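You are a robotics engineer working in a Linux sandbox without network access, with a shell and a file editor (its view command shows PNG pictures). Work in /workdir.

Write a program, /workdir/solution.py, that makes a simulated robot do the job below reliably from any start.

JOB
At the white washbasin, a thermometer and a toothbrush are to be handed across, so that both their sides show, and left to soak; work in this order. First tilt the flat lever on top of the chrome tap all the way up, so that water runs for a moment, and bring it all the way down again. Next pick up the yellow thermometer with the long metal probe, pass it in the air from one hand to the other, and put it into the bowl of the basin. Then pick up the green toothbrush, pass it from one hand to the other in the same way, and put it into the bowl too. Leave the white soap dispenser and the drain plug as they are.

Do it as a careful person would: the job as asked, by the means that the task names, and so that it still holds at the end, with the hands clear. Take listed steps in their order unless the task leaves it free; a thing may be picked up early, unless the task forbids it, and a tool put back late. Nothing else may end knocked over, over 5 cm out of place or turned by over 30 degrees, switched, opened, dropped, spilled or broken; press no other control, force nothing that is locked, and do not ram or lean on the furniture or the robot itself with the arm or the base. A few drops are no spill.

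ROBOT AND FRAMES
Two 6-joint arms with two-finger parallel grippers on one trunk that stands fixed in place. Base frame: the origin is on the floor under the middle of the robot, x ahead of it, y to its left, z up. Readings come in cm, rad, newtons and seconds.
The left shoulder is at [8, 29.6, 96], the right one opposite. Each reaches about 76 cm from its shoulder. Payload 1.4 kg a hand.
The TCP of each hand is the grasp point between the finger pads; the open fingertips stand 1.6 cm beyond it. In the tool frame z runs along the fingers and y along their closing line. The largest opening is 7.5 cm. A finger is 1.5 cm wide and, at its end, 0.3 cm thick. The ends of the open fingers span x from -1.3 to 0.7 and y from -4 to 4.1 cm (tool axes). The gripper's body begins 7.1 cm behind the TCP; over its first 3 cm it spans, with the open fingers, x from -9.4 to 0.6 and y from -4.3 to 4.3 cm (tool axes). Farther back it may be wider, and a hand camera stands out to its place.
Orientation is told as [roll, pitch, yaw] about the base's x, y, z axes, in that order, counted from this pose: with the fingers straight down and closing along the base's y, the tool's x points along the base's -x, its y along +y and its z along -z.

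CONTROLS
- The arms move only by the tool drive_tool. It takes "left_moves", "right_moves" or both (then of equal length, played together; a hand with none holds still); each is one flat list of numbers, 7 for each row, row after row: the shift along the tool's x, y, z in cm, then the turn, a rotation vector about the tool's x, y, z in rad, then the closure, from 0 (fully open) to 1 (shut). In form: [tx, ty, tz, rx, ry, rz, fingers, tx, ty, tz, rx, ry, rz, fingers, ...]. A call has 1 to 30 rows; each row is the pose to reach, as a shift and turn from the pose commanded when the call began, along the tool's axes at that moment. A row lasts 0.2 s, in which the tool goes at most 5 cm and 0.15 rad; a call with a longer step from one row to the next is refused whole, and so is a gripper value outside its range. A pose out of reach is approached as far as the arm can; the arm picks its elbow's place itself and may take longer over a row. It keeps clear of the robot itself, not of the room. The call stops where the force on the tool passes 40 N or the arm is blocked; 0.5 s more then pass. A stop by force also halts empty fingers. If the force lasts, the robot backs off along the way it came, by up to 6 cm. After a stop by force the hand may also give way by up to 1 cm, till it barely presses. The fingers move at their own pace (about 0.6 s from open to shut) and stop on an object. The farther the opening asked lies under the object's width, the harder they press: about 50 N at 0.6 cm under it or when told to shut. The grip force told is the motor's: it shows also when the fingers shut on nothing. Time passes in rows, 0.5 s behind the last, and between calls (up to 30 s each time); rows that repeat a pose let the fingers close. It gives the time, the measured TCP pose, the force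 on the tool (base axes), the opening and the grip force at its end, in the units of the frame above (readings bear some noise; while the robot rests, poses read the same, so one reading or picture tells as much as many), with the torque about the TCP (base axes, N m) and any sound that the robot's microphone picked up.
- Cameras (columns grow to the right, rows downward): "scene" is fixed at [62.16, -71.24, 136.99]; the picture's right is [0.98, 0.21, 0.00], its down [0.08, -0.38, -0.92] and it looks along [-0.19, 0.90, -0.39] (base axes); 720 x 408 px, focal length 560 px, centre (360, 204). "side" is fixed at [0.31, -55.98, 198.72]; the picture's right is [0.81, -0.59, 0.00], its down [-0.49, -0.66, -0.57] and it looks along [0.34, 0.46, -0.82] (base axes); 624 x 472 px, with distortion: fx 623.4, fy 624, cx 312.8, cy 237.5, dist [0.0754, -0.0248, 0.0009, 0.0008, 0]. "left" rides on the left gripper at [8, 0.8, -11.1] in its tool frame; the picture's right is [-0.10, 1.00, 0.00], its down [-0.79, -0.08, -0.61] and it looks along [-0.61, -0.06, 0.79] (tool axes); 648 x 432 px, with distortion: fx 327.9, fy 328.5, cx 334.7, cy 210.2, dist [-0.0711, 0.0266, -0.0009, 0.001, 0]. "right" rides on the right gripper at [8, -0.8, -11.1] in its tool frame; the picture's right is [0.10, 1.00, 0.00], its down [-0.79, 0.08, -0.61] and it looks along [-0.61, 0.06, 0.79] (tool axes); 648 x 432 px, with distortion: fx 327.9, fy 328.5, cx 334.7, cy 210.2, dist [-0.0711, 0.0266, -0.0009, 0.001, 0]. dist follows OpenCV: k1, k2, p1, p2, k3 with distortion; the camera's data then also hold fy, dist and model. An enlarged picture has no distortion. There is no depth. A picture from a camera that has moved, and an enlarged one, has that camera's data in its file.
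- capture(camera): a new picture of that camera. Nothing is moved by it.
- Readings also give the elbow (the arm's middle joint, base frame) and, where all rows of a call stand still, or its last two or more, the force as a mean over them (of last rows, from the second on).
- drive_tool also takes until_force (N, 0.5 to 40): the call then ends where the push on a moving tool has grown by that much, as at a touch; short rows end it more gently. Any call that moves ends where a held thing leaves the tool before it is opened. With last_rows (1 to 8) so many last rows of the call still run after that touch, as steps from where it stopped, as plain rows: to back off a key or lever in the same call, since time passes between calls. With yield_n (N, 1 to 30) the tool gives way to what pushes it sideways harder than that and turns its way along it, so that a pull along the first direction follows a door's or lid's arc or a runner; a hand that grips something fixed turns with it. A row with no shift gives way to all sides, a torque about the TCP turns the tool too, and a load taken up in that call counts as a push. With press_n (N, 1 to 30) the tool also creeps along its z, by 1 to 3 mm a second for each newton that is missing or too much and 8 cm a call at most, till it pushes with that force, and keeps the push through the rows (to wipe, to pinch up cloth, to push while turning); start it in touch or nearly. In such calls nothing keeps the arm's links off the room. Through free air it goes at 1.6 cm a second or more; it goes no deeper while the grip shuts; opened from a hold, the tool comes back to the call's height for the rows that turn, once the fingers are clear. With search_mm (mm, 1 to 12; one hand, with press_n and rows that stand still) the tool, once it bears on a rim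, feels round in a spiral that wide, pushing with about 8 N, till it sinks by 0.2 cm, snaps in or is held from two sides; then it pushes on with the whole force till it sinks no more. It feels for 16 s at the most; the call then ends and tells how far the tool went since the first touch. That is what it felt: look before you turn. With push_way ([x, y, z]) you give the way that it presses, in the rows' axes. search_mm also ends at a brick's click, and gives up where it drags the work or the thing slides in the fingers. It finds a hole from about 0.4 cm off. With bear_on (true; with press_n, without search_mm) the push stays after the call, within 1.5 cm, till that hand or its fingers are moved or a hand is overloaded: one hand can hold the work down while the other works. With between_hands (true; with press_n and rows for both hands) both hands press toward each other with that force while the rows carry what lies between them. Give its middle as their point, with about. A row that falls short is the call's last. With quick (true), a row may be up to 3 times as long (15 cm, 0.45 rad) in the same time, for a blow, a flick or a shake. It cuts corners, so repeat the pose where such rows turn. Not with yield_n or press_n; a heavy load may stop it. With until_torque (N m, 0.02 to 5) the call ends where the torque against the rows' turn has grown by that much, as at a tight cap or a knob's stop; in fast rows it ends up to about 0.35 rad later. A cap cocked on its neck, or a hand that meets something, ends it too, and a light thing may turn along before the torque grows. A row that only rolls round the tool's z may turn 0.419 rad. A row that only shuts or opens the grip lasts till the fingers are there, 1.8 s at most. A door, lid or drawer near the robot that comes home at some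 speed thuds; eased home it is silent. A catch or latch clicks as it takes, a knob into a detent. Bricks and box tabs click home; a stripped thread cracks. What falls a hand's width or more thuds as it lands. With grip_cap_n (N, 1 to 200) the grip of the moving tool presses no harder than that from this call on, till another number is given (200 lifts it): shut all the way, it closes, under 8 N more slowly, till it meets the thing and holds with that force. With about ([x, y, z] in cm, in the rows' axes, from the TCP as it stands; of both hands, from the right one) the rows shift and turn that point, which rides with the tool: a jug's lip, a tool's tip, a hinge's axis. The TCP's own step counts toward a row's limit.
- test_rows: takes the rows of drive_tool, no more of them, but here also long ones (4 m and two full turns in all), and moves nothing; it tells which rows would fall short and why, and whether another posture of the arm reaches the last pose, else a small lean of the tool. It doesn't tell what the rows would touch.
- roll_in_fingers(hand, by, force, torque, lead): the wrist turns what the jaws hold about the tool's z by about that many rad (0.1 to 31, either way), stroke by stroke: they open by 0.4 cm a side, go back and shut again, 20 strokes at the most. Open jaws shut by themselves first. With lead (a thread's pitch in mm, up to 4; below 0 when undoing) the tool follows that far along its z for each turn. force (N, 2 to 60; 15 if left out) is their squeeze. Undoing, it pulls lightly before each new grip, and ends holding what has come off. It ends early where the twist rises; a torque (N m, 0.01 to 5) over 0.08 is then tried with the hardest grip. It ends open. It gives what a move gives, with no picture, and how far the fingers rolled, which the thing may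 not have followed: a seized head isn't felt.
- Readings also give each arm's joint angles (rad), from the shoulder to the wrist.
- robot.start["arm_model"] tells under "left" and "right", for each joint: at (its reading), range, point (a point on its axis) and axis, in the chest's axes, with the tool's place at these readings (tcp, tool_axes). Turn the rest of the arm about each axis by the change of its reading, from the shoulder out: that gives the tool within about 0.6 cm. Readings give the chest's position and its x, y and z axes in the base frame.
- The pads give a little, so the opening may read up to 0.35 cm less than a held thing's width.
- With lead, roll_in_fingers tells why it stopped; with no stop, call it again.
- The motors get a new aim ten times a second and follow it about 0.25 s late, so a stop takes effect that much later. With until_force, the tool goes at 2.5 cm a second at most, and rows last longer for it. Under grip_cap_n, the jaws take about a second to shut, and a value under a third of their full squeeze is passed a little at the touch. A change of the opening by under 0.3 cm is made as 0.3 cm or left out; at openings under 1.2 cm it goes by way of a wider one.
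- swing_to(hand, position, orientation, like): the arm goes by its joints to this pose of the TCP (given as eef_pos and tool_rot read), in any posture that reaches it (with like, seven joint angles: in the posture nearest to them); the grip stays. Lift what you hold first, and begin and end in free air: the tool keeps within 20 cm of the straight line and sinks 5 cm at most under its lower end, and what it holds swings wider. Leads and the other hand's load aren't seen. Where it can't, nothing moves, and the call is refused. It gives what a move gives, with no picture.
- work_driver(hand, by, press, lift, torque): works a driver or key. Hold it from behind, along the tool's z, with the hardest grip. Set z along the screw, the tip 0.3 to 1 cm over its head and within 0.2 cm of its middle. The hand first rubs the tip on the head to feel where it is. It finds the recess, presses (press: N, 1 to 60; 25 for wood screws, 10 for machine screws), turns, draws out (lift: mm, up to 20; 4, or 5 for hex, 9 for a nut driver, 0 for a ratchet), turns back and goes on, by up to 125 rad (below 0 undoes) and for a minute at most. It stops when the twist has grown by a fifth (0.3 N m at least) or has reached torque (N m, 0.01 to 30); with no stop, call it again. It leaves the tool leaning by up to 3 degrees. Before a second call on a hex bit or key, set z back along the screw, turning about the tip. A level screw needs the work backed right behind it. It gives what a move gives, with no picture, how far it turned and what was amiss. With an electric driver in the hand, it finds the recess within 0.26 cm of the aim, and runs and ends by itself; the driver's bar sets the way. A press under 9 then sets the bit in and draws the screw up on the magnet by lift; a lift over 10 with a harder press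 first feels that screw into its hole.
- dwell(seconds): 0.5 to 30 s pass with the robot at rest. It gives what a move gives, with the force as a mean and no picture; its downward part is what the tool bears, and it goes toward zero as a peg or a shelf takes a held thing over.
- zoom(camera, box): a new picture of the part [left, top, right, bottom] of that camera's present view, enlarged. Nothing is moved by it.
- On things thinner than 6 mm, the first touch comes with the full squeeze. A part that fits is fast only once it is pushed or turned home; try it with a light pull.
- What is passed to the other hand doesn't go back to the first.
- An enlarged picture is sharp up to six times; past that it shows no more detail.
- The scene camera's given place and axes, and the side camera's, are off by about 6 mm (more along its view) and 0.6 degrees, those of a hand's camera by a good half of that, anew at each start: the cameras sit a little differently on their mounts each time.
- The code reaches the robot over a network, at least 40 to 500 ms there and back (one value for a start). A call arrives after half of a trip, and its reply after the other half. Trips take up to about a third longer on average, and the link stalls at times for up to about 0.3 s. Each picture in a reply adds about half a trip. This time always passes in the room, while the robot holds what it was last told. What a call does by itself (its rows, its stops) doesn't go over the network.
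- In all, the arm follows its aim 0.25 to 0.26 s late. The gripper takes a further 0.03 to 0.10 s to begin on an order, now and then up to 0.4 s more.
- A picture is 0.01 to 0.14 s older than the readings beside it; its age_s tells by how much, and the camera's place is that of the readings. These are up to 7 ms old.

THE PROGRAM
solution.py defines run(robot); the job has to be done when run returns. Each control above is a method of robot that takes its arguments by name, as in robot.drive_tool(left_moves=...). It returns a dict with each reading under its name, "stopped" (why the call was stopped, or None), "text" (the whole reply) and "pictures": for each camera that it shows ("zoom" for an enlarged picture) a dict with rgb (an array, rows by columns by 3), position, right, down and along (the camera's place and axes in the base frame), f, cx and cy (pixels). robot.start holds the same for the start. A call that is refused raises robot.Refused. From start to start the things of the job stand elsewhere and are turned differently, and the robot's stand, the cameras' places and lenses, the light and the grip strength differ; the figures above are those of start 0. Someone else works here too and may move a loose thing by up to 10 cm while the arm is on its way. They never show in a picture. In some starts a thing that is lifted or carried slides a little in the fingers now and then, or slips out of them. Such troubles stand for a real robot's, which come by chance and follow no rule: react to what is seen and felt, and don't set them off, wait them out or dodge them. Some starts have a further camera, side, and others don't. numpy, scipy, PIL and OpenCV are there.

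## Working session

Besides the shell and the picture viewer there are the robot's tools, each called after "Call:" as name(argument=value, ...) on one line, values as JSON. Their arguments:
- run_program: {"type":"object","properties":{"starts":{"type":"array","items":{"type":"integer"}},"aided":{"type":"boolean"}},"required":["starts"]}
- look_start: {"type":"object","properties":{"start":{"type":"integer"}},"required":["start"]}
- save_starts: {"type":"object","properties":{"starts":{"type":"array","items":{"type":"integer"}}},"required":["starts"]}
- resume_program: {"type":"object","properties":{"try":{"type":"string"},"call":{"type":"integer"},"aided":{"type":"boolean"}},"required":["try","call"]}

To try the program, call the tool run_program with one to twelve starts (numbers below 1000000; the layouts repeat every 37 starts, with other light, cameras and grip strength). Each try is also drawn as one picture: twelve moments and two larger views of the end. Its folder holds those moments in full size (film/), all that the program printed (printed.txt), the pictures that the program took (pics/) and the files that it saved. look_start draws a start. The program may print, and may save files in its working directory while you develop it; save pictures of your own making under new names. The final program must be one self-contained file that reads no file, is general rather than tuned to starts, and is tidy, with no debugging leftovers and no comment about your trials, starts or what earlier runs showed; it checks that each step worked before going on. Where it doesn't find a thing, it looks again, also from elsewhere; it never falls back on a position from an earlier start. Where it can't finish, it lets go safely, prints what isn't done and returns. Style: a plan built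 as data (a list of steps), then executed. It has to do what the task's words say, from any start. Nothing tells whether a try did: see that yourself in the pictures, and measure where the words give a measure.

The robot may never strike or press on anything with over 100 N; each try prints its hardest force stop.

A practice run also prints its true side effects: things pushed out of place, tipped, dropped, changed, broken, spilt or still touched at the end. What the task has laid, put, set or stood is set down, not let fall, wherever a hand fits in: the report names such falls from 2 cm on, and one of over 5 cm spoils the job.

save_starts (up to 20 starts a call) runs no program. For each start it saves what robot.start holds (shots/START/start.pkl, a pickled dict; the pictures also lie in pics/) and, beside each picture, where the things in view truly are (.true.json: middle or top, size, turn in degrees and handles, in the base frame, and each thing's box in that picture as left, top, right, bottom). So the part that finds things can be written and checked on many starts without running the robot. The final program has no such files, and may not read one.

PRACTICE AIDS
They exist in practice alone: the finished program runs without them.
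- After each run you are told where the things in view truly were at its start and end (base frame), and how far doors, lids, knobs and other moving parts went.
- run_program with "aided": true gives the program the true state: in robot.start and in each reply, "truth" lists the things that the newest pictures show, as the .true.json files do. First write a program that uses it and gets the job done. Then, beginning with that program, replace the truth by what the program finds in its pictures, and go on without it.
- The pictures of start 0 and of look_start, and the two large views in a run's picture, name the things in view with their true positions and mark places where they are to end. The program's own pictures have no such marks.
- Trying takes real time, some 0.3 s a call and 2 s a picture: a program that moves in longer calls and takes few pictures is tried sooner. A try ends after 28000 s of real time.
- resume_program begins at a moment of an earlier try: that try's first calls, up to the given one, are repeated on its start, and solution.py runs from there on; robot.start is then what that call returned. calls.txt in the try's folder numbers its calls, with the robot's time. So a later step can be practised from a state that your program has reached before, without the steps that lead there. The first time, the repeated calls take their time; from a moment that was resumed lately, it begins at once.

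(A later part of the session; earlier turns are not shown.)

```bash
cd /workdir; cat > summ.py <<'E'
import json,pickle,numpy as np
for s in range(37):
    T={}
    for c in ['scene','left','right','side']:
        try:
            for t in json.load(open(f'shots/{s}/pics/000_{c}.true.json'))['things']: T[t['name']]=t
        except Exception as e: pass
    d=pickle.load(open(f'shots/{s}/start.pkl','rb'))
    b=T['washbasin']; y=np.radians(b['yaw']); R=np.array([[np.cos(y),np.sin(y)],[-np.sin(y),np.cos(y)]])
    def loc(p): return np.round(np.r_[R@(np.array(p[:2])-b['centre'][:2]),p[2]],1).tolist()
    print(s,'basin',b['centre'],b['yaw'],b['size'],list(d['pictures']), 'L',d['left_eef_pos'],'R',d['right_eef_pos'])
    for n in T:
        if n in('bath thermometer','toothbrush') or 'soap' in n:
            t=T[n]; print('     ',n,t['centre'],'loc',loc(t['centre']),t.get('size'),'yaw',t.get('yaw'),'rel',None if 'yaw' not in t else (t['yaw']-b['yaw']+180)%360-180,t.get('tilt'),t.get('foot_top_z'))
    t=T['basin tap lever']; print('      lever',loc(t['centre']),loc(t['handles'][0]),loc(t['pivot']),t['axis'],t['now'],t['shut_open'], 'collar',T['basin tap collar']['now'])
    print('      others',[n for n in T if n not in ('bath thermometer','toothbrush','washbasin','basin tap lever','basin tap collar','bath thermometer button','flush plate large button','flush plate small button','pop-up plug','washstand upper drawer')])
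E
python3 summ.py
```

```text
0 basin [58.8, -12.4, 79.8] 45.0 [44.3, 59.5, 12.0] ['scene', 'right', 'left', 'side'] L [38.86, 22.19, 88.57] R [39.77, -30.31, 88.45]
      bath thermometer [59.5, 14.1, 86.3] loc [19.2, 18.2, 86.3] [18.8, 2.6, 1.4] yaw 120.0 rel 75.0 2 [85.5, 87.1]
      toothbrush [43.9, 8.5, 86.6] loc [4.2, 25.3, 86.6] [17.9, 1.2, 1.7] yaw -138.0 rel 177.0 0 [85.7, 87.5]
      lever [14.6, 0.4, 100.6] [9.5, 0.4, 101.0] [17.6, 0.4, 100.0] [-0.71, 0.71, 0.0] -0.0 [0.0, 28.0] collar -0.0
      others ['toilet roll']
1 basin [55.2, -8.9, 79.8] 45.0 [44.3, 59.5, 12.0] ['scene', 'right', 'left', 'side'] L [38.85, 22.15, 88.52] R [39.5, -30.0, 88.55]
      bath thermometer [58.4, 13.8, 86.3] loc [18.3, 13.8, 86.3] [18.8, 2.6, 1.4] yaw 129.0 rel 84.0 2 [85.5, 87.1]
      toothbrush [53.2, 9.7, 86.6] loc [11.7, 14.6, 86.6] [17.9, 1.2, 1.7] yaw 135.0 rel 90.0 0 [85.8, 87.5]
      lever [14.8, 0.4, 100.6] [9.7, 0.4, 101.0] [17.7, 0.3, 100.0] [-0.71, 0.71, 0.0] -0.0 [0.0, 28.0] collar -0.0
      others ['toilet roll']
2 basin [55.2, -8.9, 79.8] 45.0 [44.3, 59.5, 12.0] ['scene', 'right', 'left', 'side'] L [38.7, 22.23, 88.68] R [39.67, -30.07, 88.48]
      bath thermometer [58.0, 13.4, 86.3] loc [17.7, 13.8, 86.3] [18.8, 2.6, 1.4] yaw 143.0 rel 98.0 2 [85.6, 87.1]
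      toothbrush [47.7, 15.2, 86.6] loc [11.7, 22.3, 86.6] [17.9, 1.2, 1.7] yaw 135.0 rel 90.0 0 [85.7, 87.5]
      lever [14.8, 0.4, 100.6] [9.7, 0.4, 101.0] [17.7, 0.3, 100.0] [-0.71, 0.71, 0.0] -0.0 [0.0, 28.0] collar -0.0
      others ['toilet roll']
3 basin [55.2, -8.9, 79.8] 45.0 [44.3, 59.5, 12.0] ['scene', 'right', 'left', 'side'] L [38.74, 22.19, 88.54] R [39.69, -30.13, 88.44]
      bath thermometer [59.5, 12.7, 86.3] loc [18.3, 12.2, 86.3] [18.8, 2.6, 1.4] yaw 135.0 rel 90.0 2 [85.6, 87.0]
      toothbrush [55.8, 8.5, 86.6] loc [12.7, 11.9, 86.6] [17.9, 1.2, 1.7] yaw 141.0 rel 96.0 0 [85.7, 87.5]
      lever [14.8, 0.4, 100.6] [9.7, 0.4, 101.0] [17.7, 0.3, 100.0] [-0.71, 0.71, 0.0] -0.0 [0.0, 28.0] collar -0.0
      others ['toilet roll']
4 basin [55.2, -8.9, 79.8] 45.0 [44.3, 59.5, 12.0] ['scene', 'right', 'left', 'side'] L [38.76, 22.21, 88.6] R [39.78, -30.07, 88.45]
      bath thermometer [55.9, 14.8, 86.3] loc [17.3, 16.3, 86.3] [18.8, 2.6, 1.4] yaw 135.0 rel 90.0 2 [85.6, 87.1]
      toothbrush [52.5, 10.4, 86.6] loc [11.7, 15.6, 86.6] [17.9, 1.2, 1.7] yaw 135.0 rel 90.0 0 [85.8, 87.5]
      lever [14.8, 0.4, 100.6] [9.7, 0.4, 101.0] [17.7, 0.3, 100.0] [-0.71, 0.71, 0.0] -0.0 [0.0, 28.0] collar -0.0
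      others ['toilet roll']
5 basin [55.2, -8.9, 79.8] 45.0 [44.3, 59.5, 12.0] ['scene', 'right', 'left', 'side'] L [38.77, 22.42, 88.59] R [39.8, -30.01, 88.48]
      bath thermometer [60.1, 11.2, 86.3] loc [17.7, 10.7, 86.3] [18.8, 2.6, 1.4] yaw -37.0 rel -82.0 2 [85.6, 87.1]
      toothbrush [53.9, 9.0, 86.6] loc [11.7, 13.6, 86.6] [17.9, 1.2, 1.7] yaw 135.0 rel 90.0 0 [85.8, 87.5]
      lever [14.8, 0.4, 100.6] [9.7, 0.4, 101.0] [17.7, 0.3, 100.0] [-0.71, 0.71, 0.0] -0.0 [0.0, 28.0] collar -0.0
      others ['toilet roll']
6 basin [55.2, -8.9, 79.8] 45.0 [44.3, 59.5, 12.0] ['scene', 'right', 'left', 'side'] L [38.39, 22.47, 88.93] R [39.83, -29.89, 88.44]
      bath thermometer [61.5, 12.1, 86.3] loc [19.3, 10.4, 86.3] [18.8, 2.6, 1.4] yaw -43.0 rel -88.0 2 [85.5, 87.0]
      toothbrush [52.3, 10.6, 86.6] loc [11.7, 15.8, 86.6] [17.9, 1.2, 1.7] yaw 135.0 rel 90.0 0 [85.8, 87.5]
      lever [14.8, 0.4, 100.6] [9.7, 0.4, 101.0] [17.7, 0.3, 100.0] [-0.71, 0.71, 0.0] -0.0 [0.0, 28.0] collar -0.0
      others ['toilet roll']
7 basin [55.2, -8.9, 79.8] 45.0 [44.3, 59.5, 12.0] ['scene', 'right', 'left', 'side'] L [38.73, 22.42, 88.5] R [39.75, -30.16, 88.41]
      bath thermometer [53.6, 14.4, 86.4] loc [15.3, 17.6, 86.4] [18.8, 2.6, 1.4] yaw -46.0 rel -91.0 1 [85.6, 87.2]
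      toothbrush [52.6, 10.3, 86.6] loc [11.7, 15.4, 86.6] [17.9, 1.2, 1.7] yaw 135.0 rel 90.0 0 [85.8, 87.5]
      lever [14.8, 0.4, 100.6] [9.7, 0.4, 101.0] [17.7, 0.3, 100.0] [-0.71, 0.71, 0.0] -0.0 [0.0, 28.0] collar -0.0
      others ['toilet roll']
8 basin [58.8, -12.4, 79.8] 45.0 [44.3, 59.5, 12.0] ['scene', 'right', 'left', 'side'] L [38.83, 22.33, 88.64] R [39.81, -30.34, 88.48]
      bath thermometer [58.5, 12.2, 86.3] loc [17.2, 17.6, 86.3] [18.8, 2.6, 1.4] yaw 135.0 rel 90.0 2 [85.6, 87.1]
      toothbrush [55.1, 7.8, 86.6] loc [11.7, 16.9, 86.6] [17.9, 1.2, 1.7] yaw 135.0 rel 90.0 0 [85.8, 87.5]
      lever [14.6, 0.4, 100.6] [9.5, 0.4, 101.0] [17.6, 0.4, 100.0] [-0.71, 0.71, 0.0] -0.0 [0.0, 28.0] collar -0.0
      others ['toilet roll']
9 basin [55.2, -8.9, 79.8] 45.0 [44.3, 59.5, 12.0] ['scene', 'right', 'left', 'side'] L [38.81, 22.16, 88.62] R [39.79, -30.08, 88.45]
      bath thermometer [57.4, 16.1, 86.3] loc [19.2, 16.1, 86.3] [18.8, 2.6, 1.4] yaw -43.0 rel -88.0 2 [85.5, 87.0]
      toothbrush [52.6, 10.4, 86.6] loc [11.8, 15.5, 86.6] [17.9, 1.2, 1.7] yaw 135.0 rel 90.0 0 [85.8, 87.5]
      lever [14.8, 0.4, 100.6] [9.7, 0.4, 101.0] [17.7, 0.3, 100.0] [-0.71, 0.71, 0.0] -0.0 [0.0, 28.0] collar -0.0
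      others ['toilet roll']
10 basin [55.2, -8.9, 79.8] 45.0 [44.3, 59.5, 12.0] ['scene', 'right', 'left', 'side'] L [38.81, 22.38, 88.68] R [39.81, -29.99, 88.55]
      bath thermometer [58.4, 15.0, 86.3] loc [19.2, 14.6, 86.3] [18.8, 2.6, 1.4] yaw 124.0 rel 79.0 2 [85.5, 87.1]
      toothbrush [52.1, 10.9, 86.6] loc [11.8, 16.2, 86.6] [17.9, 1.2, 1.7] yaw 135.0 rel 90.0 0 [85.8, 87.5]
      lever [14.8, 0.4, 100.6] [9.7, 0.4, 101.0] [17.7, 0.3, 100.0] [-0.71, 0.71, 0.0] -0.0 [0.0, 28.0] collar -0.0
      others ['toilet roll']
11 basin [58.8, -12.4, 79.8] 45.0 [44.3, 59.5, 12.0] ['scene', 'right', 'left', 'side'] L [38.88, 22.39, 88.5] R [39.96, -29.98, 88.55]
      bath thermometer [56.3, 16.0, 86.3] loc [18.3, 21.8, 86.3] [18.8, 2.6, 1.4] yaw -46.0 rel -91.0 1 [85.5, 87.1]
      toothbrush [56.3, 6.6, 86.6] loc [11.7, 15.2, 86.6] [17.9, 1.2, 1.7] yaw 135.0 rel 90.0 0 [85.8, 87.5]
      lever [14.6, 0.4, 100.6] [9.5, 0.4, 101.0] [17.6, 0.4, 100.0] [-0.71, 0.71, 0.0] -0.0 [0.0, 28.0] collar -0.0
      others ['toilet roll']
12 basin [58.8, -12.4, 79.8] 45.0 [44.3, 59.5, 12.0] ['scene', 'right', 'left', 'side'] L [38.33, 22.35, 89.09] R [39.73, -30.17, 88.44]
      bath thermometer [64.8, 7.5, 86.3] loc [18.3, 9.8, 86.3] [18.8, 2.6, 1.4] yaw -22.0 rel -67.0 2 [85.5, 87.1]
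      toothbrush [56.7, 6.3, 86.6] loc [11.7, 14.7, 86.6] [17.9, 1.2, 1.7] yaw 135.0 rel 90.0 0 [85.8, 87.5]
      lever [14.6, 0.4, 100.6] [9.5, 0.4, 101.0] [17.6, 0.4, 100.0] [-0.71, 0.71, 0.0] -0.0 [0.0, 28.0] collar -0.0
      others ['toilet roll']
13 basin [55.2, -8.9, 79.8] 45.0 [44.3, 59.5, 12.0] ['scene', 'right', 'left', 'side'] L [38.89, 22.42, 88.54] R [39.74, -30.18, 88.44]
      bath thermometer [56.0, 14.6, 86.3] loc [17.2, 16.1, 86.3] [18.8, 2.6, 1.4] yaw 135.0 rel 90.0 2 [85.6, 87.1]
      toothbrush [52.6, 10.3, 86.6] loc [11.7, 15.4, 86.6] [17.9, 1.2, 1.7] yaw 135.0 rel 90.0 0 [85.8, 87.5]
      lever [14.8, 0.4, 100.6] [9.7, 0.4, 101.0] [17.7, 0.3, 100.0] [-0.71, 0.71, 0.0] -0.0 [0.0, 28.0] collar -0.0
      others ['toilet roll']
14 basin [55.2, -8.9, 79.8] 45.0 [44.3, 59.5, 12.0] ['scene', 'right', 'left', 'side'] L [38.91, 22.35, 88.67] R [39.75, -30.13, 88.44]
      bath thermometer [55.5, 18.0, 86.3] loc [19.2, 18.8, 86.3] [18.8, 2.6, 1.4] yaw 130.0 rel 85.0 2 [85.5, 87.0]
      toothbrush [54.1, 8.9, 86.6] loc [11.8, 13.4, 86.6] [17.9, 1.2, 1.7] yaw 135.0 rel 90.0 0 [85.8, 87.5]
      lever [14.8, 0.4, 100.6] [9.7, 0.4, 101.0] [17.7, 0.3, 100.0] [-0.71, 0.71, 0.0] -0.0 [0.0, 28.0] collar -0.0
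      others ['toilet roll']
15 basin [55.2, -8.9, 79.8] 45.0 [44.3, 59.5, 12.0] ['scene', 'right', 'left', 'side'] L [38.79, 22.34, 88.65] R [39.91, -30.3, 88.48]
      bath thermometer [56.8, 16.2, 86.3] loc [18.9, 16.6, 86.3] [18.8, 2.6, 1.4] yaw -35.0 rel -80.0 1 [85.5, 87.1]
      toothbrush [51.2, 14.1, 86.6] loc [13.4, 19.1, 86.6] [17.9, 1.2, 1.7] yaw 135.0 rel 90.0 0 [85.7, 87.4]
      lever [14.8, 0.4, 100.6] [9.7, 0.4, 101.0] [17.7, 0.3, 100.0] [-0.71, 0.71, 0.0] -0.0 [0.0, 28.0] collar -0.0
      others ['toilet roll']
16 basin [58.8, -12.4, 79.8] 45.0 [44.3, 59.5, 12.0] ['scene', 'right', 'left', 'side'] L [38.74, 22.23, 88.6] R [39.82, -30.01, 88.46]
      bath thermometer [63.3, 10.4, 86.3] loc [19.3, 12.9, 86.3] [18.8, 2.6, 1.4] yaw 124.0 rel 79.0 2 [85.5, 87.1]
      toothbrush [55.7, 10.8, 86.6] loc [14.2, 18.6, 86.6] [17.9, 1.2, 1.7] yaw 135.0 rel 90.0 0 [85.7, 87.4]
      lever [14.6, 0.4, 100.6] [9.5, 0.4, 101.0] [17.6, 0.4, 100.0] [-0.71, 0.71, 0.0] -0.0 [0.0, 28.0] collar -0.0
      others ['toilet roll']
17 basin [55.2, -8.9, 79.8] 45.0 [44.3, 59.5, 12.0] ['scene', 'right', 'left', 'side'] L [38.81, 22.21, 88.61] R [39.76, -30.21, 88.43]
      bath thermometer [56.9, 14.5, 86.3] loc [17.7, 15.3, 86.3] [18.8, 2.6, 1.4] yaw -61.0 rel -106.0 2 [85.5, 87.1]
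      toothbrush [51.5, 11.4, 86.6] loc [11.7, 17.0, 86.6] [17.9, 1.2, 1.7] yaw 135.0 rel 90.0 0 [85.8, 87.5]
      lever [14.8, 0.4, 100.6] [9.7, 0.4, 101.0] [17.7, 0.3, 100.0] [-0.71, 0.71, 0.0] -0.0 [0.0, 28.0] collar -0.0
      others ['toilet roll']
18 basin [55.2, -8.9, 79.8] 45.0 [44.3, 59.5, 12.0] ['scene', 'right', 'left', 'side'] L [38.79, 22.38, 88.59] R [39.65, -30.22, 88.43]
      bath thermometer [57.7, 13.0, 86.3] loc [17.3, 13.7, 86.3] [18.8, 2.6, 1.4] yaw 135.0 rel 90.0 2 [85.6, 87.1]
      toothbrush [59.0, 6.5, 86.6] loc [13.6, 8.2, 86.6] [17.9, 1.2, 1.7] yaw -48.0 rel -93.0 0 [85.7, 87.5]
      lever [14.8, 0.4, 100.6] [9.7, 0.4, 101.0] [17.7, 0.3, 100.0] [-0.71, 0.71, 0.0] -0.0 [0.0, 28.0] collar -0.0
      others ['toilet roll']
19 basin [58.8, -12.4, 79.8] 45.0 [44.3, 59.5, 12.0] ['scene', 'right', 'left', 'side'] L [38.86, 22.16, 88.59] R [39.75, -30.13, 88.45]
      bath thermometer [63.9, 9.7, 86.3] loc [19.2, 12.0, 86.3] [18.8, 2.6, 1.4] yaw -46.0 rel -91.0 2 [85.5, 87.0]
      toothbrush [58.6, 7.2, 86.6] loc [13.7, 14.0, 86.6] [17.9, 1.2, 1.7] yaw 136.0 rel 91.0 0 [85.7, 87.4]
      lever [14.6, 0.4, 100.6] [9.5, 0.4, 101.0] [17.6, 0.4, 100.0] [-0.71, 0.71, 0.0] -0.0 [0.0, 28.0] collar -0.0
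      others ['toilet roll']
20 basin [55.2, -8.9, 79.8] 45.0 [44.3, 59.5, 12.0] ['scene', 'right', 'left', 'side'] L [38.45, 22.27, 89.11] R [39.5, -30.26, 88.44]
      bath thermometer [55.6, 17.1, 86.3] loc [18.7, 18.1, 86.3] [18.8, 2.6, 1.4] yaw -36.0 rel -81.0 1 [85.5, 87.1]
      toothbrush [48.3, 14.7, 86.6] loc [11.8, 21.6, 86.6] [17.9, 1.2, 1.7] yaw 135.0 rel 90.0 0 [85.7, 87.5]
      lever [14.8, 0.4, 100.6] [9.7, 0.4, 101.0] [17.7, 0.3, 100.0] [-0.71, 0.71, 0.0] -0.0 [0.0, 28.0] collar -0.0
      others ['toilet roll']
21 basin [58.8, -12.4, 79.8] 45.0 [44.3, 59.5, 12.0] ['scene', 'right', 'left', 'side'] L [38.88, 22.17, 88.6] R [39.73, -30.08, 88.44]
      bath thermometer [60.9, 9.8, 86.3] loc [17.2, 14.2, 86.3] [18.8, 2.6, 1.4] yaw 135.0 rel 90.0 2 [85.6, 87.1]
      toothbrush [57.5, 5.4, 86.6] loc [11.7, 13.5, 86.6] [17.9, 1.2, 1.7] yaw 135.0 rel 90.0 0 [85.8, 87.5]
      lever [14.6, 0.4, 100.6] [9.5, 0.4, 101.0] [17.6, 0.4, 100.0] [-0.71, 0.71, 0.0] -0.0 [0.0, 28.0] collar -0.0
      others ['toilet roll']
22 basin [58.8, -12.4, 79.8] 45.0 [44.3, 59.5, 12.0] ['scene', 'right', 'left', 'side'] L [39.0, 21.66, 88.95] R [39.67, -30.02, 88.42]
      bath thermometer [60.1, 12.0, 86.3] loc [18.2, 16.3, 86.3] [18.8, 2.6, 1.4] yaw -36.0 rel -81.0 1 [85.6, 87.1]
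      toothbrush [53.1, 11.0, 86.6] loc [12.5, 20.6, 86.6] [17.9, 1.2, 1.7] yaw -44.0 rel -89.0 0 [85.7, 87.5]
      lever [14.6, 0.4, 100.6] [9.5, 0.4, 101.0] [17.6, 0.4, 100.0] [-0.71, 0.71, 0.0] -0.0 [0.0, 28.0] collar -0.0
      others ['toilet roll']
23 basin [55.2, -8.9, 79.8] 45.0 [44.3, 59.5, 12.0] ['scene', 'right', 'left', 'side'] L [38.86, 22.26, 88.76] R [39.89, -30.03, 88.57]
      bath thermometer [56.0, 12.0, 86.4] loc [15.3, 14.2, 86.4] [18.8, 2.6, 1.4] yaw -48.0 rel -93.0 1 [85.6, 87.1]
      toothbrush [42.2, 16.1, 86.5] loc [8.5, 26.9, 86.5] [17.9, 1.2, 1.7] yaw 50.0 rel 5.0 1 [85.6, 87.4]
      lever [14.8, 0.4, 100.6] [9.7, 0.4, 101.0] [17.7, 0.3, 100.0] [-0.71, 0.71, 0.0] -0.0 [0.0, 28.0] collar -0.0
      others ['toilet roll']
24 basin [55.2, -8.9, 79.8] 45.0 [44.3, 59.5, 12.0] ['scene', 'right', 'left', 'side'] L [38.84, 22.2, 88.62] R [39.78, -30.16, 88.45]
      bath thermometer [54.7, 17.4, 86.3] loc [18.2, 19.0, 86.3] [18.8, 2.6, 1.4] yaw 152.0 rel 107.0 2 [85.5, 87.1]
      toothbrush [51.2, 11.7, 86.6] loc [11.7, 17.4, 86.6] [17.9, 1.2, 1.7] yaw 135.0 rel 90.0 0 [85.7, 87.5]
      lever [14.8, 0.4, 100.6] [9.7, 0.4, 101.0] [17.7, 0.3, 100.0] [-0.71, 0.71, 0.0] -0.0 [0.0, 28.0] collar -0.0
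      others ['toilet roll']
25 basin [58.8, -12.4, 79.8] 45.0 [44.3, 59.5, 12.0] ['scene', 'right', 'left', 'side'] L [38.85, 22.36, 88.67] R [39.87, -30.2, 88.46]
      bath thermometer [60.3, 9.3, 86.4] loc [16.4, 14.3, 86.4] [18.8, 2.6, 1.4] yaw -36.0 rel -81.0 1 [85.6, 87.1]
      toothbrush [56.3, 6.7, 86.6] loc [11.7, 15.3, 86.6] [17.9, 1.2, 1.7] yaw 135.0 rel 90.0 0 [85.8, 87.5]
      lever [14.6, 0.4, 100.6] [9.5, 0.4, 101.0] [17.6, 0.4, 100.0] [-0.71, 0.71, 0.0] -0.0 [0.0, 28.0] collar -0.0
      others ['toilet roll']
26 basin [55.2, -8.9, 79.8] 45.0 [44.3, 59.5, 12.0] ['scene', 'right', 'left', 'side'] L [38.94, 22.28, 88.53] R [39.74, -30.03, 88.43]
      bath thermometer [56.9, 11.9, 86.4] loc [15.9, 13.5, 86.4] [18.8, 2.6, 1.4] yaw -42.0 rel -87.0 1 [85.6, 87.1]
      toothbrush [47.8, 15.2, 86.6] loc [11.8, 22.3, 86.6] [17.9, 1.2, 1.7] yaw 135.0 rel 90.0 0 [85.7, 87.5]
      lever [14.8, 0.4, 100.6] [9.7, 0.4, 101.0] [17.7, 0.3, 100.0] [-0.71, 0.71, 0.0] -0.0 [0.0, 28.0] collar -0.0
      others ['toilet roll']
27 basin [58.8, -12.4, 79.8] 45.0 [44.3, 59.5, 12.0] ['scene', 'right', 'left', 'side'] L [38.81, 22.38, 88.58] R [39.71, -30.15, 88.44]
      bath thermometer [59.6, 13.7, 86.3] loc [19.0, 17.9, 86.3] [18.8, 2.6, 1.4] yaw -49.0 rel -94.0 2 [85.5, 87.0]
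      toothbrush [58.7, 5.3, 86.6] loc [12.4, 12.6, 86.6] [17.9, 1.2, 1.7] yaw 143.0 rel 98.0 0 [85.7, 87.5]
      lever [14.6, 0.4, 100.6] [9.5, 0.4, 101.0] [17.6, 0.4, 100.0] [-0.71, 0.71, 0.0] -0.0 [0.0, 28.0] collar -0.0
      others ['toilet roll']
28 basin [55.2, -8.9, 79.8] 45.0 [44.3, 59.5, 12.0] ['scene', 'right', 'left', 'side'] L [38.8, 22.43, 88.47] R [39.76, -30.06, 88.35]
      bath thermometer [52.3, 16.9, 86.4] loc [16.2, 20.3, 86.4] [18.8, 2.6, 1.4] yaw 138.0 rel 93.0 2 [85.6, 87.1]
      toothbrush [47.9, 15.0, 86.6] loc [11.7, 22.1, 86.6] [17.9, 1.2, 1.7] yaw 135.0 rel 90.0 0 [85.7, 87.5]
      lever [14.8, 0.4, 100.6] [9.7, 0.4, 101.0] [17.7, 0.3, 100.0] [-0.71, 0.71, 0.0] -0.0 [0.0, 28.0] collar -0.0
      others ['toilet roll']
29 basin [55.2, -8.9, 79.8] 45.0 [44.3, 59.5, 12.0] ['scene', 'right', 'left', 'side'] L [38.73, 22.27, 88.64] R [39.73, -29.97, 88.54]
      bath thermometer [55.2, 15.5, 86.3] loc [17.3, 17.3, 86.3] [18.8, 2.6, 1.4] yaw 135.0 rel 90.0 2 [85.6, 87.1]
      toothbrush [51.8, 11.1, 86.6] loc [11.7, 16.5, 86.6] [17.9, 1.2, 1.7] yaw 135.0 rel 90.0 0 [85.8, 87.5]
      lever [14.8, 0.4, 100.6] [9.7, 0.4, 101.0] [17.7, 0.3, 100.0] [-0.71, 0.71, 0.0] -0.0 [0.0, 28.0] collar -0.0
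      others ['toilet roll']
30 basin [55.2, -8.9, 79.8] 45.0 [44.3, 59.5, 12.0] ['scene', 'right', 'left', 'side'] L [38.46, 22.54, 89.22] R [39.74, -29.81, 88.48]
      bath thermometer [56.0, 18.1, 86.3] loc [19.7, 18.5, 86.3] [18.8, 2.6, 1.4] yaw 126.0 rel 81.0 2 [85.5, 87.0]
      toothbrush [49.3, 15.0, 86.6] loc [12.7, 21.1, 86.6] [17.9, 1.2, 1.7] yaw -53.0 rel -98.0 1 [85.7, 87.5]
      lever [14.8, 0.4, 100.6] [9.7, 0.4, 101.0] [17.7, 0.3, 100.0] [-0.71, 0.71, 0.0] -0.0 [0.0, 28.0] collar -0.0
      others ['toilet roll']
31 basin [55.2, -8.9, 79.8] 45.0 [44.3, 59.5, 12.0] ['scene', 'right', 'left', 'side'] L [38.77, 22.14, 88.7] R [39.99, -30.04, 88.64]
      bath thermometer [53.2, 16.5, 86.4] loc [16.5, 19.4, 86.4] [18.8, 2.6, 1.4] yaw 141.0 rel 96.0 2 [85.6, 87.1]
      toothbrush [52.1, 10.8, 86.6] loc [11.7, 16.1, 86.6] [17.9, 1.2, 1.7] yaw 135.0 rel 90.0 0 [85.8, 87.5]
      lever [14.8, 0.4, 100.6] [9.7, 0.4, 101.0] [17.7, 0.3, 100.0] [-0.71, 0.71, 0.0] -0.0 [0.0, 28.0] collar -0.0
      others ['toilet roll']
32 basin [55.2, -8.9, 79.8] 45.0 [44.3, 59.5, 12.0] ['scene', 'right', 'left', 'side'] L [38.74, 22.29, 88.58] R [39.88, -30.11, 88.47]
      bath thermometer [53.5, 19.9, 86.3] loc [19.2, 21.6, 86.3] [18.8, 2.6, 1.4] yaw 125.0 rel 80.0 2 [85.5, 87.1]
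      toothbrush [53.8, 9.2, 86.6] loc [11.8, 13.8, 86.6] [17.9, 1.2, 1.7] yaw 135.0 rel 90.0 0 [85.8, 87.5]
      lever [14.8, 0.4, 100.6] [9.7, 0.4, 101.0] [17.7, 0.3, 100.0] [-0.71, 0.71, 0.0] -0.0 [0.0, 28.0] collar -0.0
      others ['toilet roll']
33 basin [55.2, -8.9, 79.8] 45.0 [44.3, 59.5, 12.0] ['scene', 'right', 'left', 'side'] L [38.76, 22.4, 88.63] R [39.89, -30.01, 88.48]
      bath thermometer [59.0, 13.1, 86.3] loc [18.2, 12.9, 86.3] [18.8, 2.6, 1.4] yaw -54.0 rel -99.0 2 [85.5, 87.1]
      toothbrush [52.2, 11.3, 86.6] loc [12.2, 16.4, 86.6] [17.9, 1.2, 1.7] yaw -44.0 rel -89.0 0 [85.8, 87.5]
      lever [14.8, 0.4, 100.6] [9.7, 0.4, 101.0] [17.7, 0.3, 100.0] [-0.71, 0.71, 0.0] -0.0 [0.0, 28.0] collar -0.0
      others ['toilet roll']
34 basin [55.2, -8.9, 79.8] 45.0 [44.3, 59.5, 12.0] ['scene', 'right', 'left', 'side'] L [38.97, 22.38, 88.52] R [39.76, -30.09, 88.45]
      bath thermometer [54.6, 14.8, 86.4] loc [16.3, 17.2, 86.4] [18.8, 2.6, 1.4] yaw -49.0 rel -94.0 1 [85.6, 87.1]
      toothbrush [50.9, 12.5, 86.6] loc [12.1, 18.2, 86.6] [17.9, 1.2, 1.7] yaw -44.0 rel -89.0 0 [85.7, 87.5]
      lever [14.8, 0.4, 100.6] [9.7, 0.4, 101.0] [17.7, 0.3, 100.0] [-0.71, 0.71, 0.0] -0.0 [0.0, 28.0] collar -0.0
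      others ['toilet roll']
35 basin [58.8, -12.4, 79.8] 45.0 [44.3, 59.5, 12.0] ['scene', 'right', 'left', 'side'] L [38.82, 22.16, 88.62] R [39.8, -30.29, 88.48]
      bath thermometer [61.6, 12.1, 86.3] loc [19.3, 15.3, 86.3] [18.8, 2.6, 1.4] yaw 119.0 rel 74.0 2 [85.5, 87.1]
      toothbrush [54.4, 10.5, 86.6] loc [13.1, 19.3, 86.6] [17.9, 1.2, 1.7] yaw 135.0 rel 90.0 0 [85.7, 87.5]
      lever [14.6, 0.4, 100.6] [9.5, 0.4, 101.0] [17.6, 0.4, 100.0] [-0.71, 0.71, 0.0] -0.0 [0.0, 28.0] collar -0.0
      others ['toilet roll']
36 basin [55.2, -8.9, 79.8] 45.0 [44.3, 59.5, 12.0] ['scene', 'right', 'left', 'side'] L [38.89, 22.41, 88.6] R [39.81, -30.09, 88.47]
      bath thermometer [56.9, 13.8, 86.3] loc [17.3, 14.8, 86.3] [18.8, 2.6, 1.4] yaw 135.0 rel 90.0 2 [85.6, 87.1]
      toothbrush [56.2, 8.6, 86.6] loc [13.1, 11.7, 86.6] [17.9, 1.2, 1.7] yaw 136.0 rel 91.0 0 [85.7, 87.5]
      lever [14.8, 0.4, 100.6] [9.7, 0.4, 101.0] [17.7, 0.3, 100.0] [-0.71, 0.71, 0.0] -0.0 [0.0, 28.0] collar -0.0
      others ['toilet roll']
```

```bash
cd /workdir; cat > mont.py <<'E'
import sys,cv2,numpy as np
def montage(files,cols,out,scale=1.0,labels=None):
    ims=[]
    for i,f in enumerate(files):
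        im=cv2.imread(f) if isinstance(f,str) else f.copy()
        im=cv2.resize(im,None,fx=scale,fy=scale,interpolation=cv2.INTER_AREA if scale<1 else cv2.INTER_CUBIC)
        lab=labels[i] if labels else (f[-30:] if isinstance(f,str) else str(i))
        cv2.putText(im,lab,(3,12),0,0.4,(0,255,255),1)
        ims.append(im)
    h=max(i.shape[0] for i in ims); w=max(i.shape[1] for i in ims)
    rows=(len(ims)+cols-1)//cols
    M=np.zeros((rows*h,cols*w,3),np.uint8)
    for k,i in enumerate(ims): M[(k//cols)*h:(k//cols)*h+i.shape[0],(k%cols)*w:(k%cols)*w+i.shape[1]]=i
    cv2.imwrite(out,M)
if __name__=='__main__':
    montage(sys.argv[4:],int(sys.argv[2]),sys.argv[1],float(sys.argv[3]))
E
mkdir -p v; python3 mont.py v/a.png 3 0.85 shots/{1,2,3,5,12,18,23,30,35}/pics/000_side.png;  python3 mont.py v/b.png 3 0.85 shots/{1,2,3,5,12,18,23,30,35}/pics/000_scene.png
python3 - <<'E'
import pickle,numpy as np
for s in range(0,37,3):
    d=pickle.load(open(f'/workdir/shots/{s}/start.pkl','rb'))
    for c in ['scene','side','left']:
        p=d['pictures'][c]; print(s,c,p['position'],p['along'],p['f'],p['rgb'].shape,p.get('dist'),p['cx'],p['cy'])
E
```

```text
0 scene [ 62.16 -71.24 136.99] [-0.1935  0.9007 -0.389 ] 560.5 (408, 720, 3) None 360.0 204.0
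0 side [  0.31 -55.98 198.72] [ 0.336   0.4582 -0.8229] 623.4 (472, 624, 3) [ 0.0754 -0.0248  0.0009  0.0008  0.    ] 312.8 237.5
0 left [30.65 22.98 99.8 ] [ 0.6125 -0.0657 -0.7877] 327.9 (432, 648, 3) [-0.0711  0.0266 -0.0009  0.001   0.    ] 334.7 210.2
3 scene [ 67.96 -71.78 130.55] [-0.2979  0.9086 -0.2926] 560.5 (408, 720, 3) None 360.0 204.0
3 side [  8.85 -53.8  154.89] [ 0.4151  0.6215 -0.6644] 519.9 (472, 624, 3) [ 0.0754 -0.0248  0.0009  0.0008  0.    ] 312.8 237.5
3 left [30.6  23.11 99.75] [ 0.6102 -0.0673 -0.7894] 327.9 (432, 648, 3) [-0.0711  0.0266 -0.0009  0.001   0.    ] 334.7 210.2
6 scene [  56.33 -111.95  127.21] [-0.0691  0.9839 -0.165 ] 560.5 (408, 720, 3) None 360.0 204.0
6 side [ 13.07 -39.38 169.09] [ 0.3941  0.5272 -0.7528] 623.4 (472, 624, 3) [ 0.0754 -0.0248  0.0009  0.0008  0.    ] 312.8 237.5
6 left [ 30.63  23.19 100.31] [ 0.5988 -0.0533 -0.7991] 327.9 (432, 648, 3) [-0.0711  0.0266 -0.0009  0.001   0.    ] 334.7 210.2
9 scene [ 64.79 -72.74 129.57] [-0.2618  0.9266 -0.2698] 560.5 (408, 720, 3) None 360.0 204.0
9 side [ 11.79 -35.32 172.12] [ 0.3924  0.4793 -0.785 ] 623.4 (472, 624, 3) [ 0.0754 -0.0248  0.0009  0.0008  0.    ] 312.8 237.5
9 left [30.79 23.2  99.83] [ 0.6133 -0.0667 -0.787 ] 327.9 (432, 648, 3) [-0.0711  0.0266 -0.0009  0.001   0.    ] 334.7 210.2
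12 scene [  50.37 -105.86  151.13] [-0.0143  0.9213 -0.3885] 560.5 (408, 720, 3) None 360.0 204.0
12 side [ -0.67 -52.02 199.25] [ 0.4227  0.4519 -0.7856] 623.4 (472, 624, 3) [ 0.0754 -0.0248  0.0009  0.0008  0.    ] 312.8 237.5
12 left [ 30.48  23.22 100.46] [ 0.593  -0.0607 -0.8028] 327.9 (432, 648, 3) [-0.0711  0.0266 -0.0009  0.001   0.    ] 334.7 210.2
15 scene [  62.42 -106.28  144.99] [-0.1552  0.9334 -0.3236] 560.5 (408, 720, 3) None 360.0 204.0
15 side [ 16.06 -50.85 162.97] [ 0.2989  0.5766 -0.7604] 527.9 (472, 624, 3) [ 0.0754 -0.0248  0.0009  0.0008  0.    ] 312.8 237.5
15 left [30.62 22.99 99.85] [ 0.6117 -0.0575 -0.789 ] 327.9 (432, 648, 3) [-0.0711  0.0266 -0.0009  0.001   0.    ] 334.7 210.2
18 scene [ 52.78 -29.25 179.72] [-0.1197  0.3467 -0.9303] 560.5 (408, 720, 3) None 360.0 204.0
18 side [  5.29 -70.16 189.55] [ 0.3257  0.5558 -0.7648] 623.4 (472, 624, 3) [ 0.0754 -0.0248  0.0009  0.0008  0.    ] 312.8 237.5
18 left [30.83 23.15 99.83] [ 0.6131 -0.0582 -0.7879] 327.9 (432, 648, 3) [-0.0711  0.0266 -0.0009  0.001   0.    ] 334.7 210.2
21 scene [ 55.98 -74.52 131.94] [-0.1037  0.945  -0.3101] 560.5 (408, 720, 3) None 360.0 204.0
21 side [  6.64 -72.03 188.24] [ 0.3316  0.562  -0.7577] 623.4 (472, 624, 3) [ 0.0754 -0.0248  0.0009  0.0008  0.    ] 312.8 237.5
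21 left [30.88 23.09 99.83] [ 0.6144 -0.0671 -0.7861] 327.9 (432, 648, 3) [-0.0711  0.0266 -0.0009  0.001   0.    ] 334.7 210.2
24 scene [ 72.52 -68.18 136.54] [-0.3616  0.8572 -0.3667] 560.5 (408, 720, 3) None 360.0 204.0
24 side [ 23.38 -47.22 168.07] [ 0.2213  0.5265 -0.8209] 521.0 (472, 624, 3) [ 0.0754 -0.0248  0.0009  0.0008  0.    ] 312.8 237.5
24 left [30.78 23.16 99.82] [ 0.6137 -0.0624 -0.787 ] 327.9 (432, 648, 3) [-0.0711  0.0266 -0.0009  0.001   0.    ] 334.7 210.2
27 scene [ 73.87 -68.06 134.38] [-0.3487  0.8632 -0.3652] 560.5 (408, 720, 3) None 360.0 204.0
27 side [ 21.3  -70.08 195.16] [ 0.2048  0.5547 -0.8065] 623.4 (472, 624, 3) [ 0.0754 -0.0248  0.0009  0.0008  0.    ] 312.8 237.5
27 left [30.8  22.99 99.81] [ 0.6134 -0.0554 -0.7878] 327.9 (432, 648, 3) [-0.0711  0.0266 -0.0009  0.001   0.    ] 334.7 210.2
30 scene [ 76.09 -69.32 125.21] [-0.4087  0.8879 -0.2111] 560.5 (408, 720, 3) None 360.0 204.0
30 side [  4.98 -45.95 160.52] [ 0.4164  0.5547 -0.7203] 538.1 (472, 624, 3) [ 0.0754 -0.0248  0.0009  0.0008  0.    ] 312.8 237.5
30 left [ 30.61  23.3  100.56] [ 0.6008 -0.0497 -0.7979] 327.9 (432, 648, 3) [-0.0711  0.0266 -0.0009  0.001   0.    ] 334.7 210.2
33 scene [  62.38 -104.15  150.66] [-0.1546  0.9131 -0.3772] 560.5 (408, 720, 3) None 360.0 204.0
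33 side [  8.93 -36.07 169.15] [ 0.442   0.4856 -0.7542] 623.4 (472, 624, 3) [ 0.0754 -0.0248  0.0009  0.0008  0.    ] 312.8 237.5
33 left [30.84 23.08 99.92] [ 0.6122 -0.055  -0.7889] 327.9 (432, 648, 3) [-0.0711  0.0266 -0.0009  0.001   0.    ] 334.7 210.2
36 scene [  90.88 -135.93  162.49] [-0.2991  0.881  -0.3664] 560.5 (408, 720, 3) None 360.0 204.0
36 side [ 19.17 -44.23 168.68] [ 0.2884  0.4812 -0.8278] 547.4 (472, 624, 3) [ 0.0754 -0.0248  0.0009  0.0008  0.    ] 312.8 237.5
36 left [30.68 23.05 99.8 ] [ 0.6138 -0.0556 -0.7875] 327.9 (432, 648, 3) [-0.0711  0.0266 -0.0009  0.001   0.    ] 334.7 210.2
```

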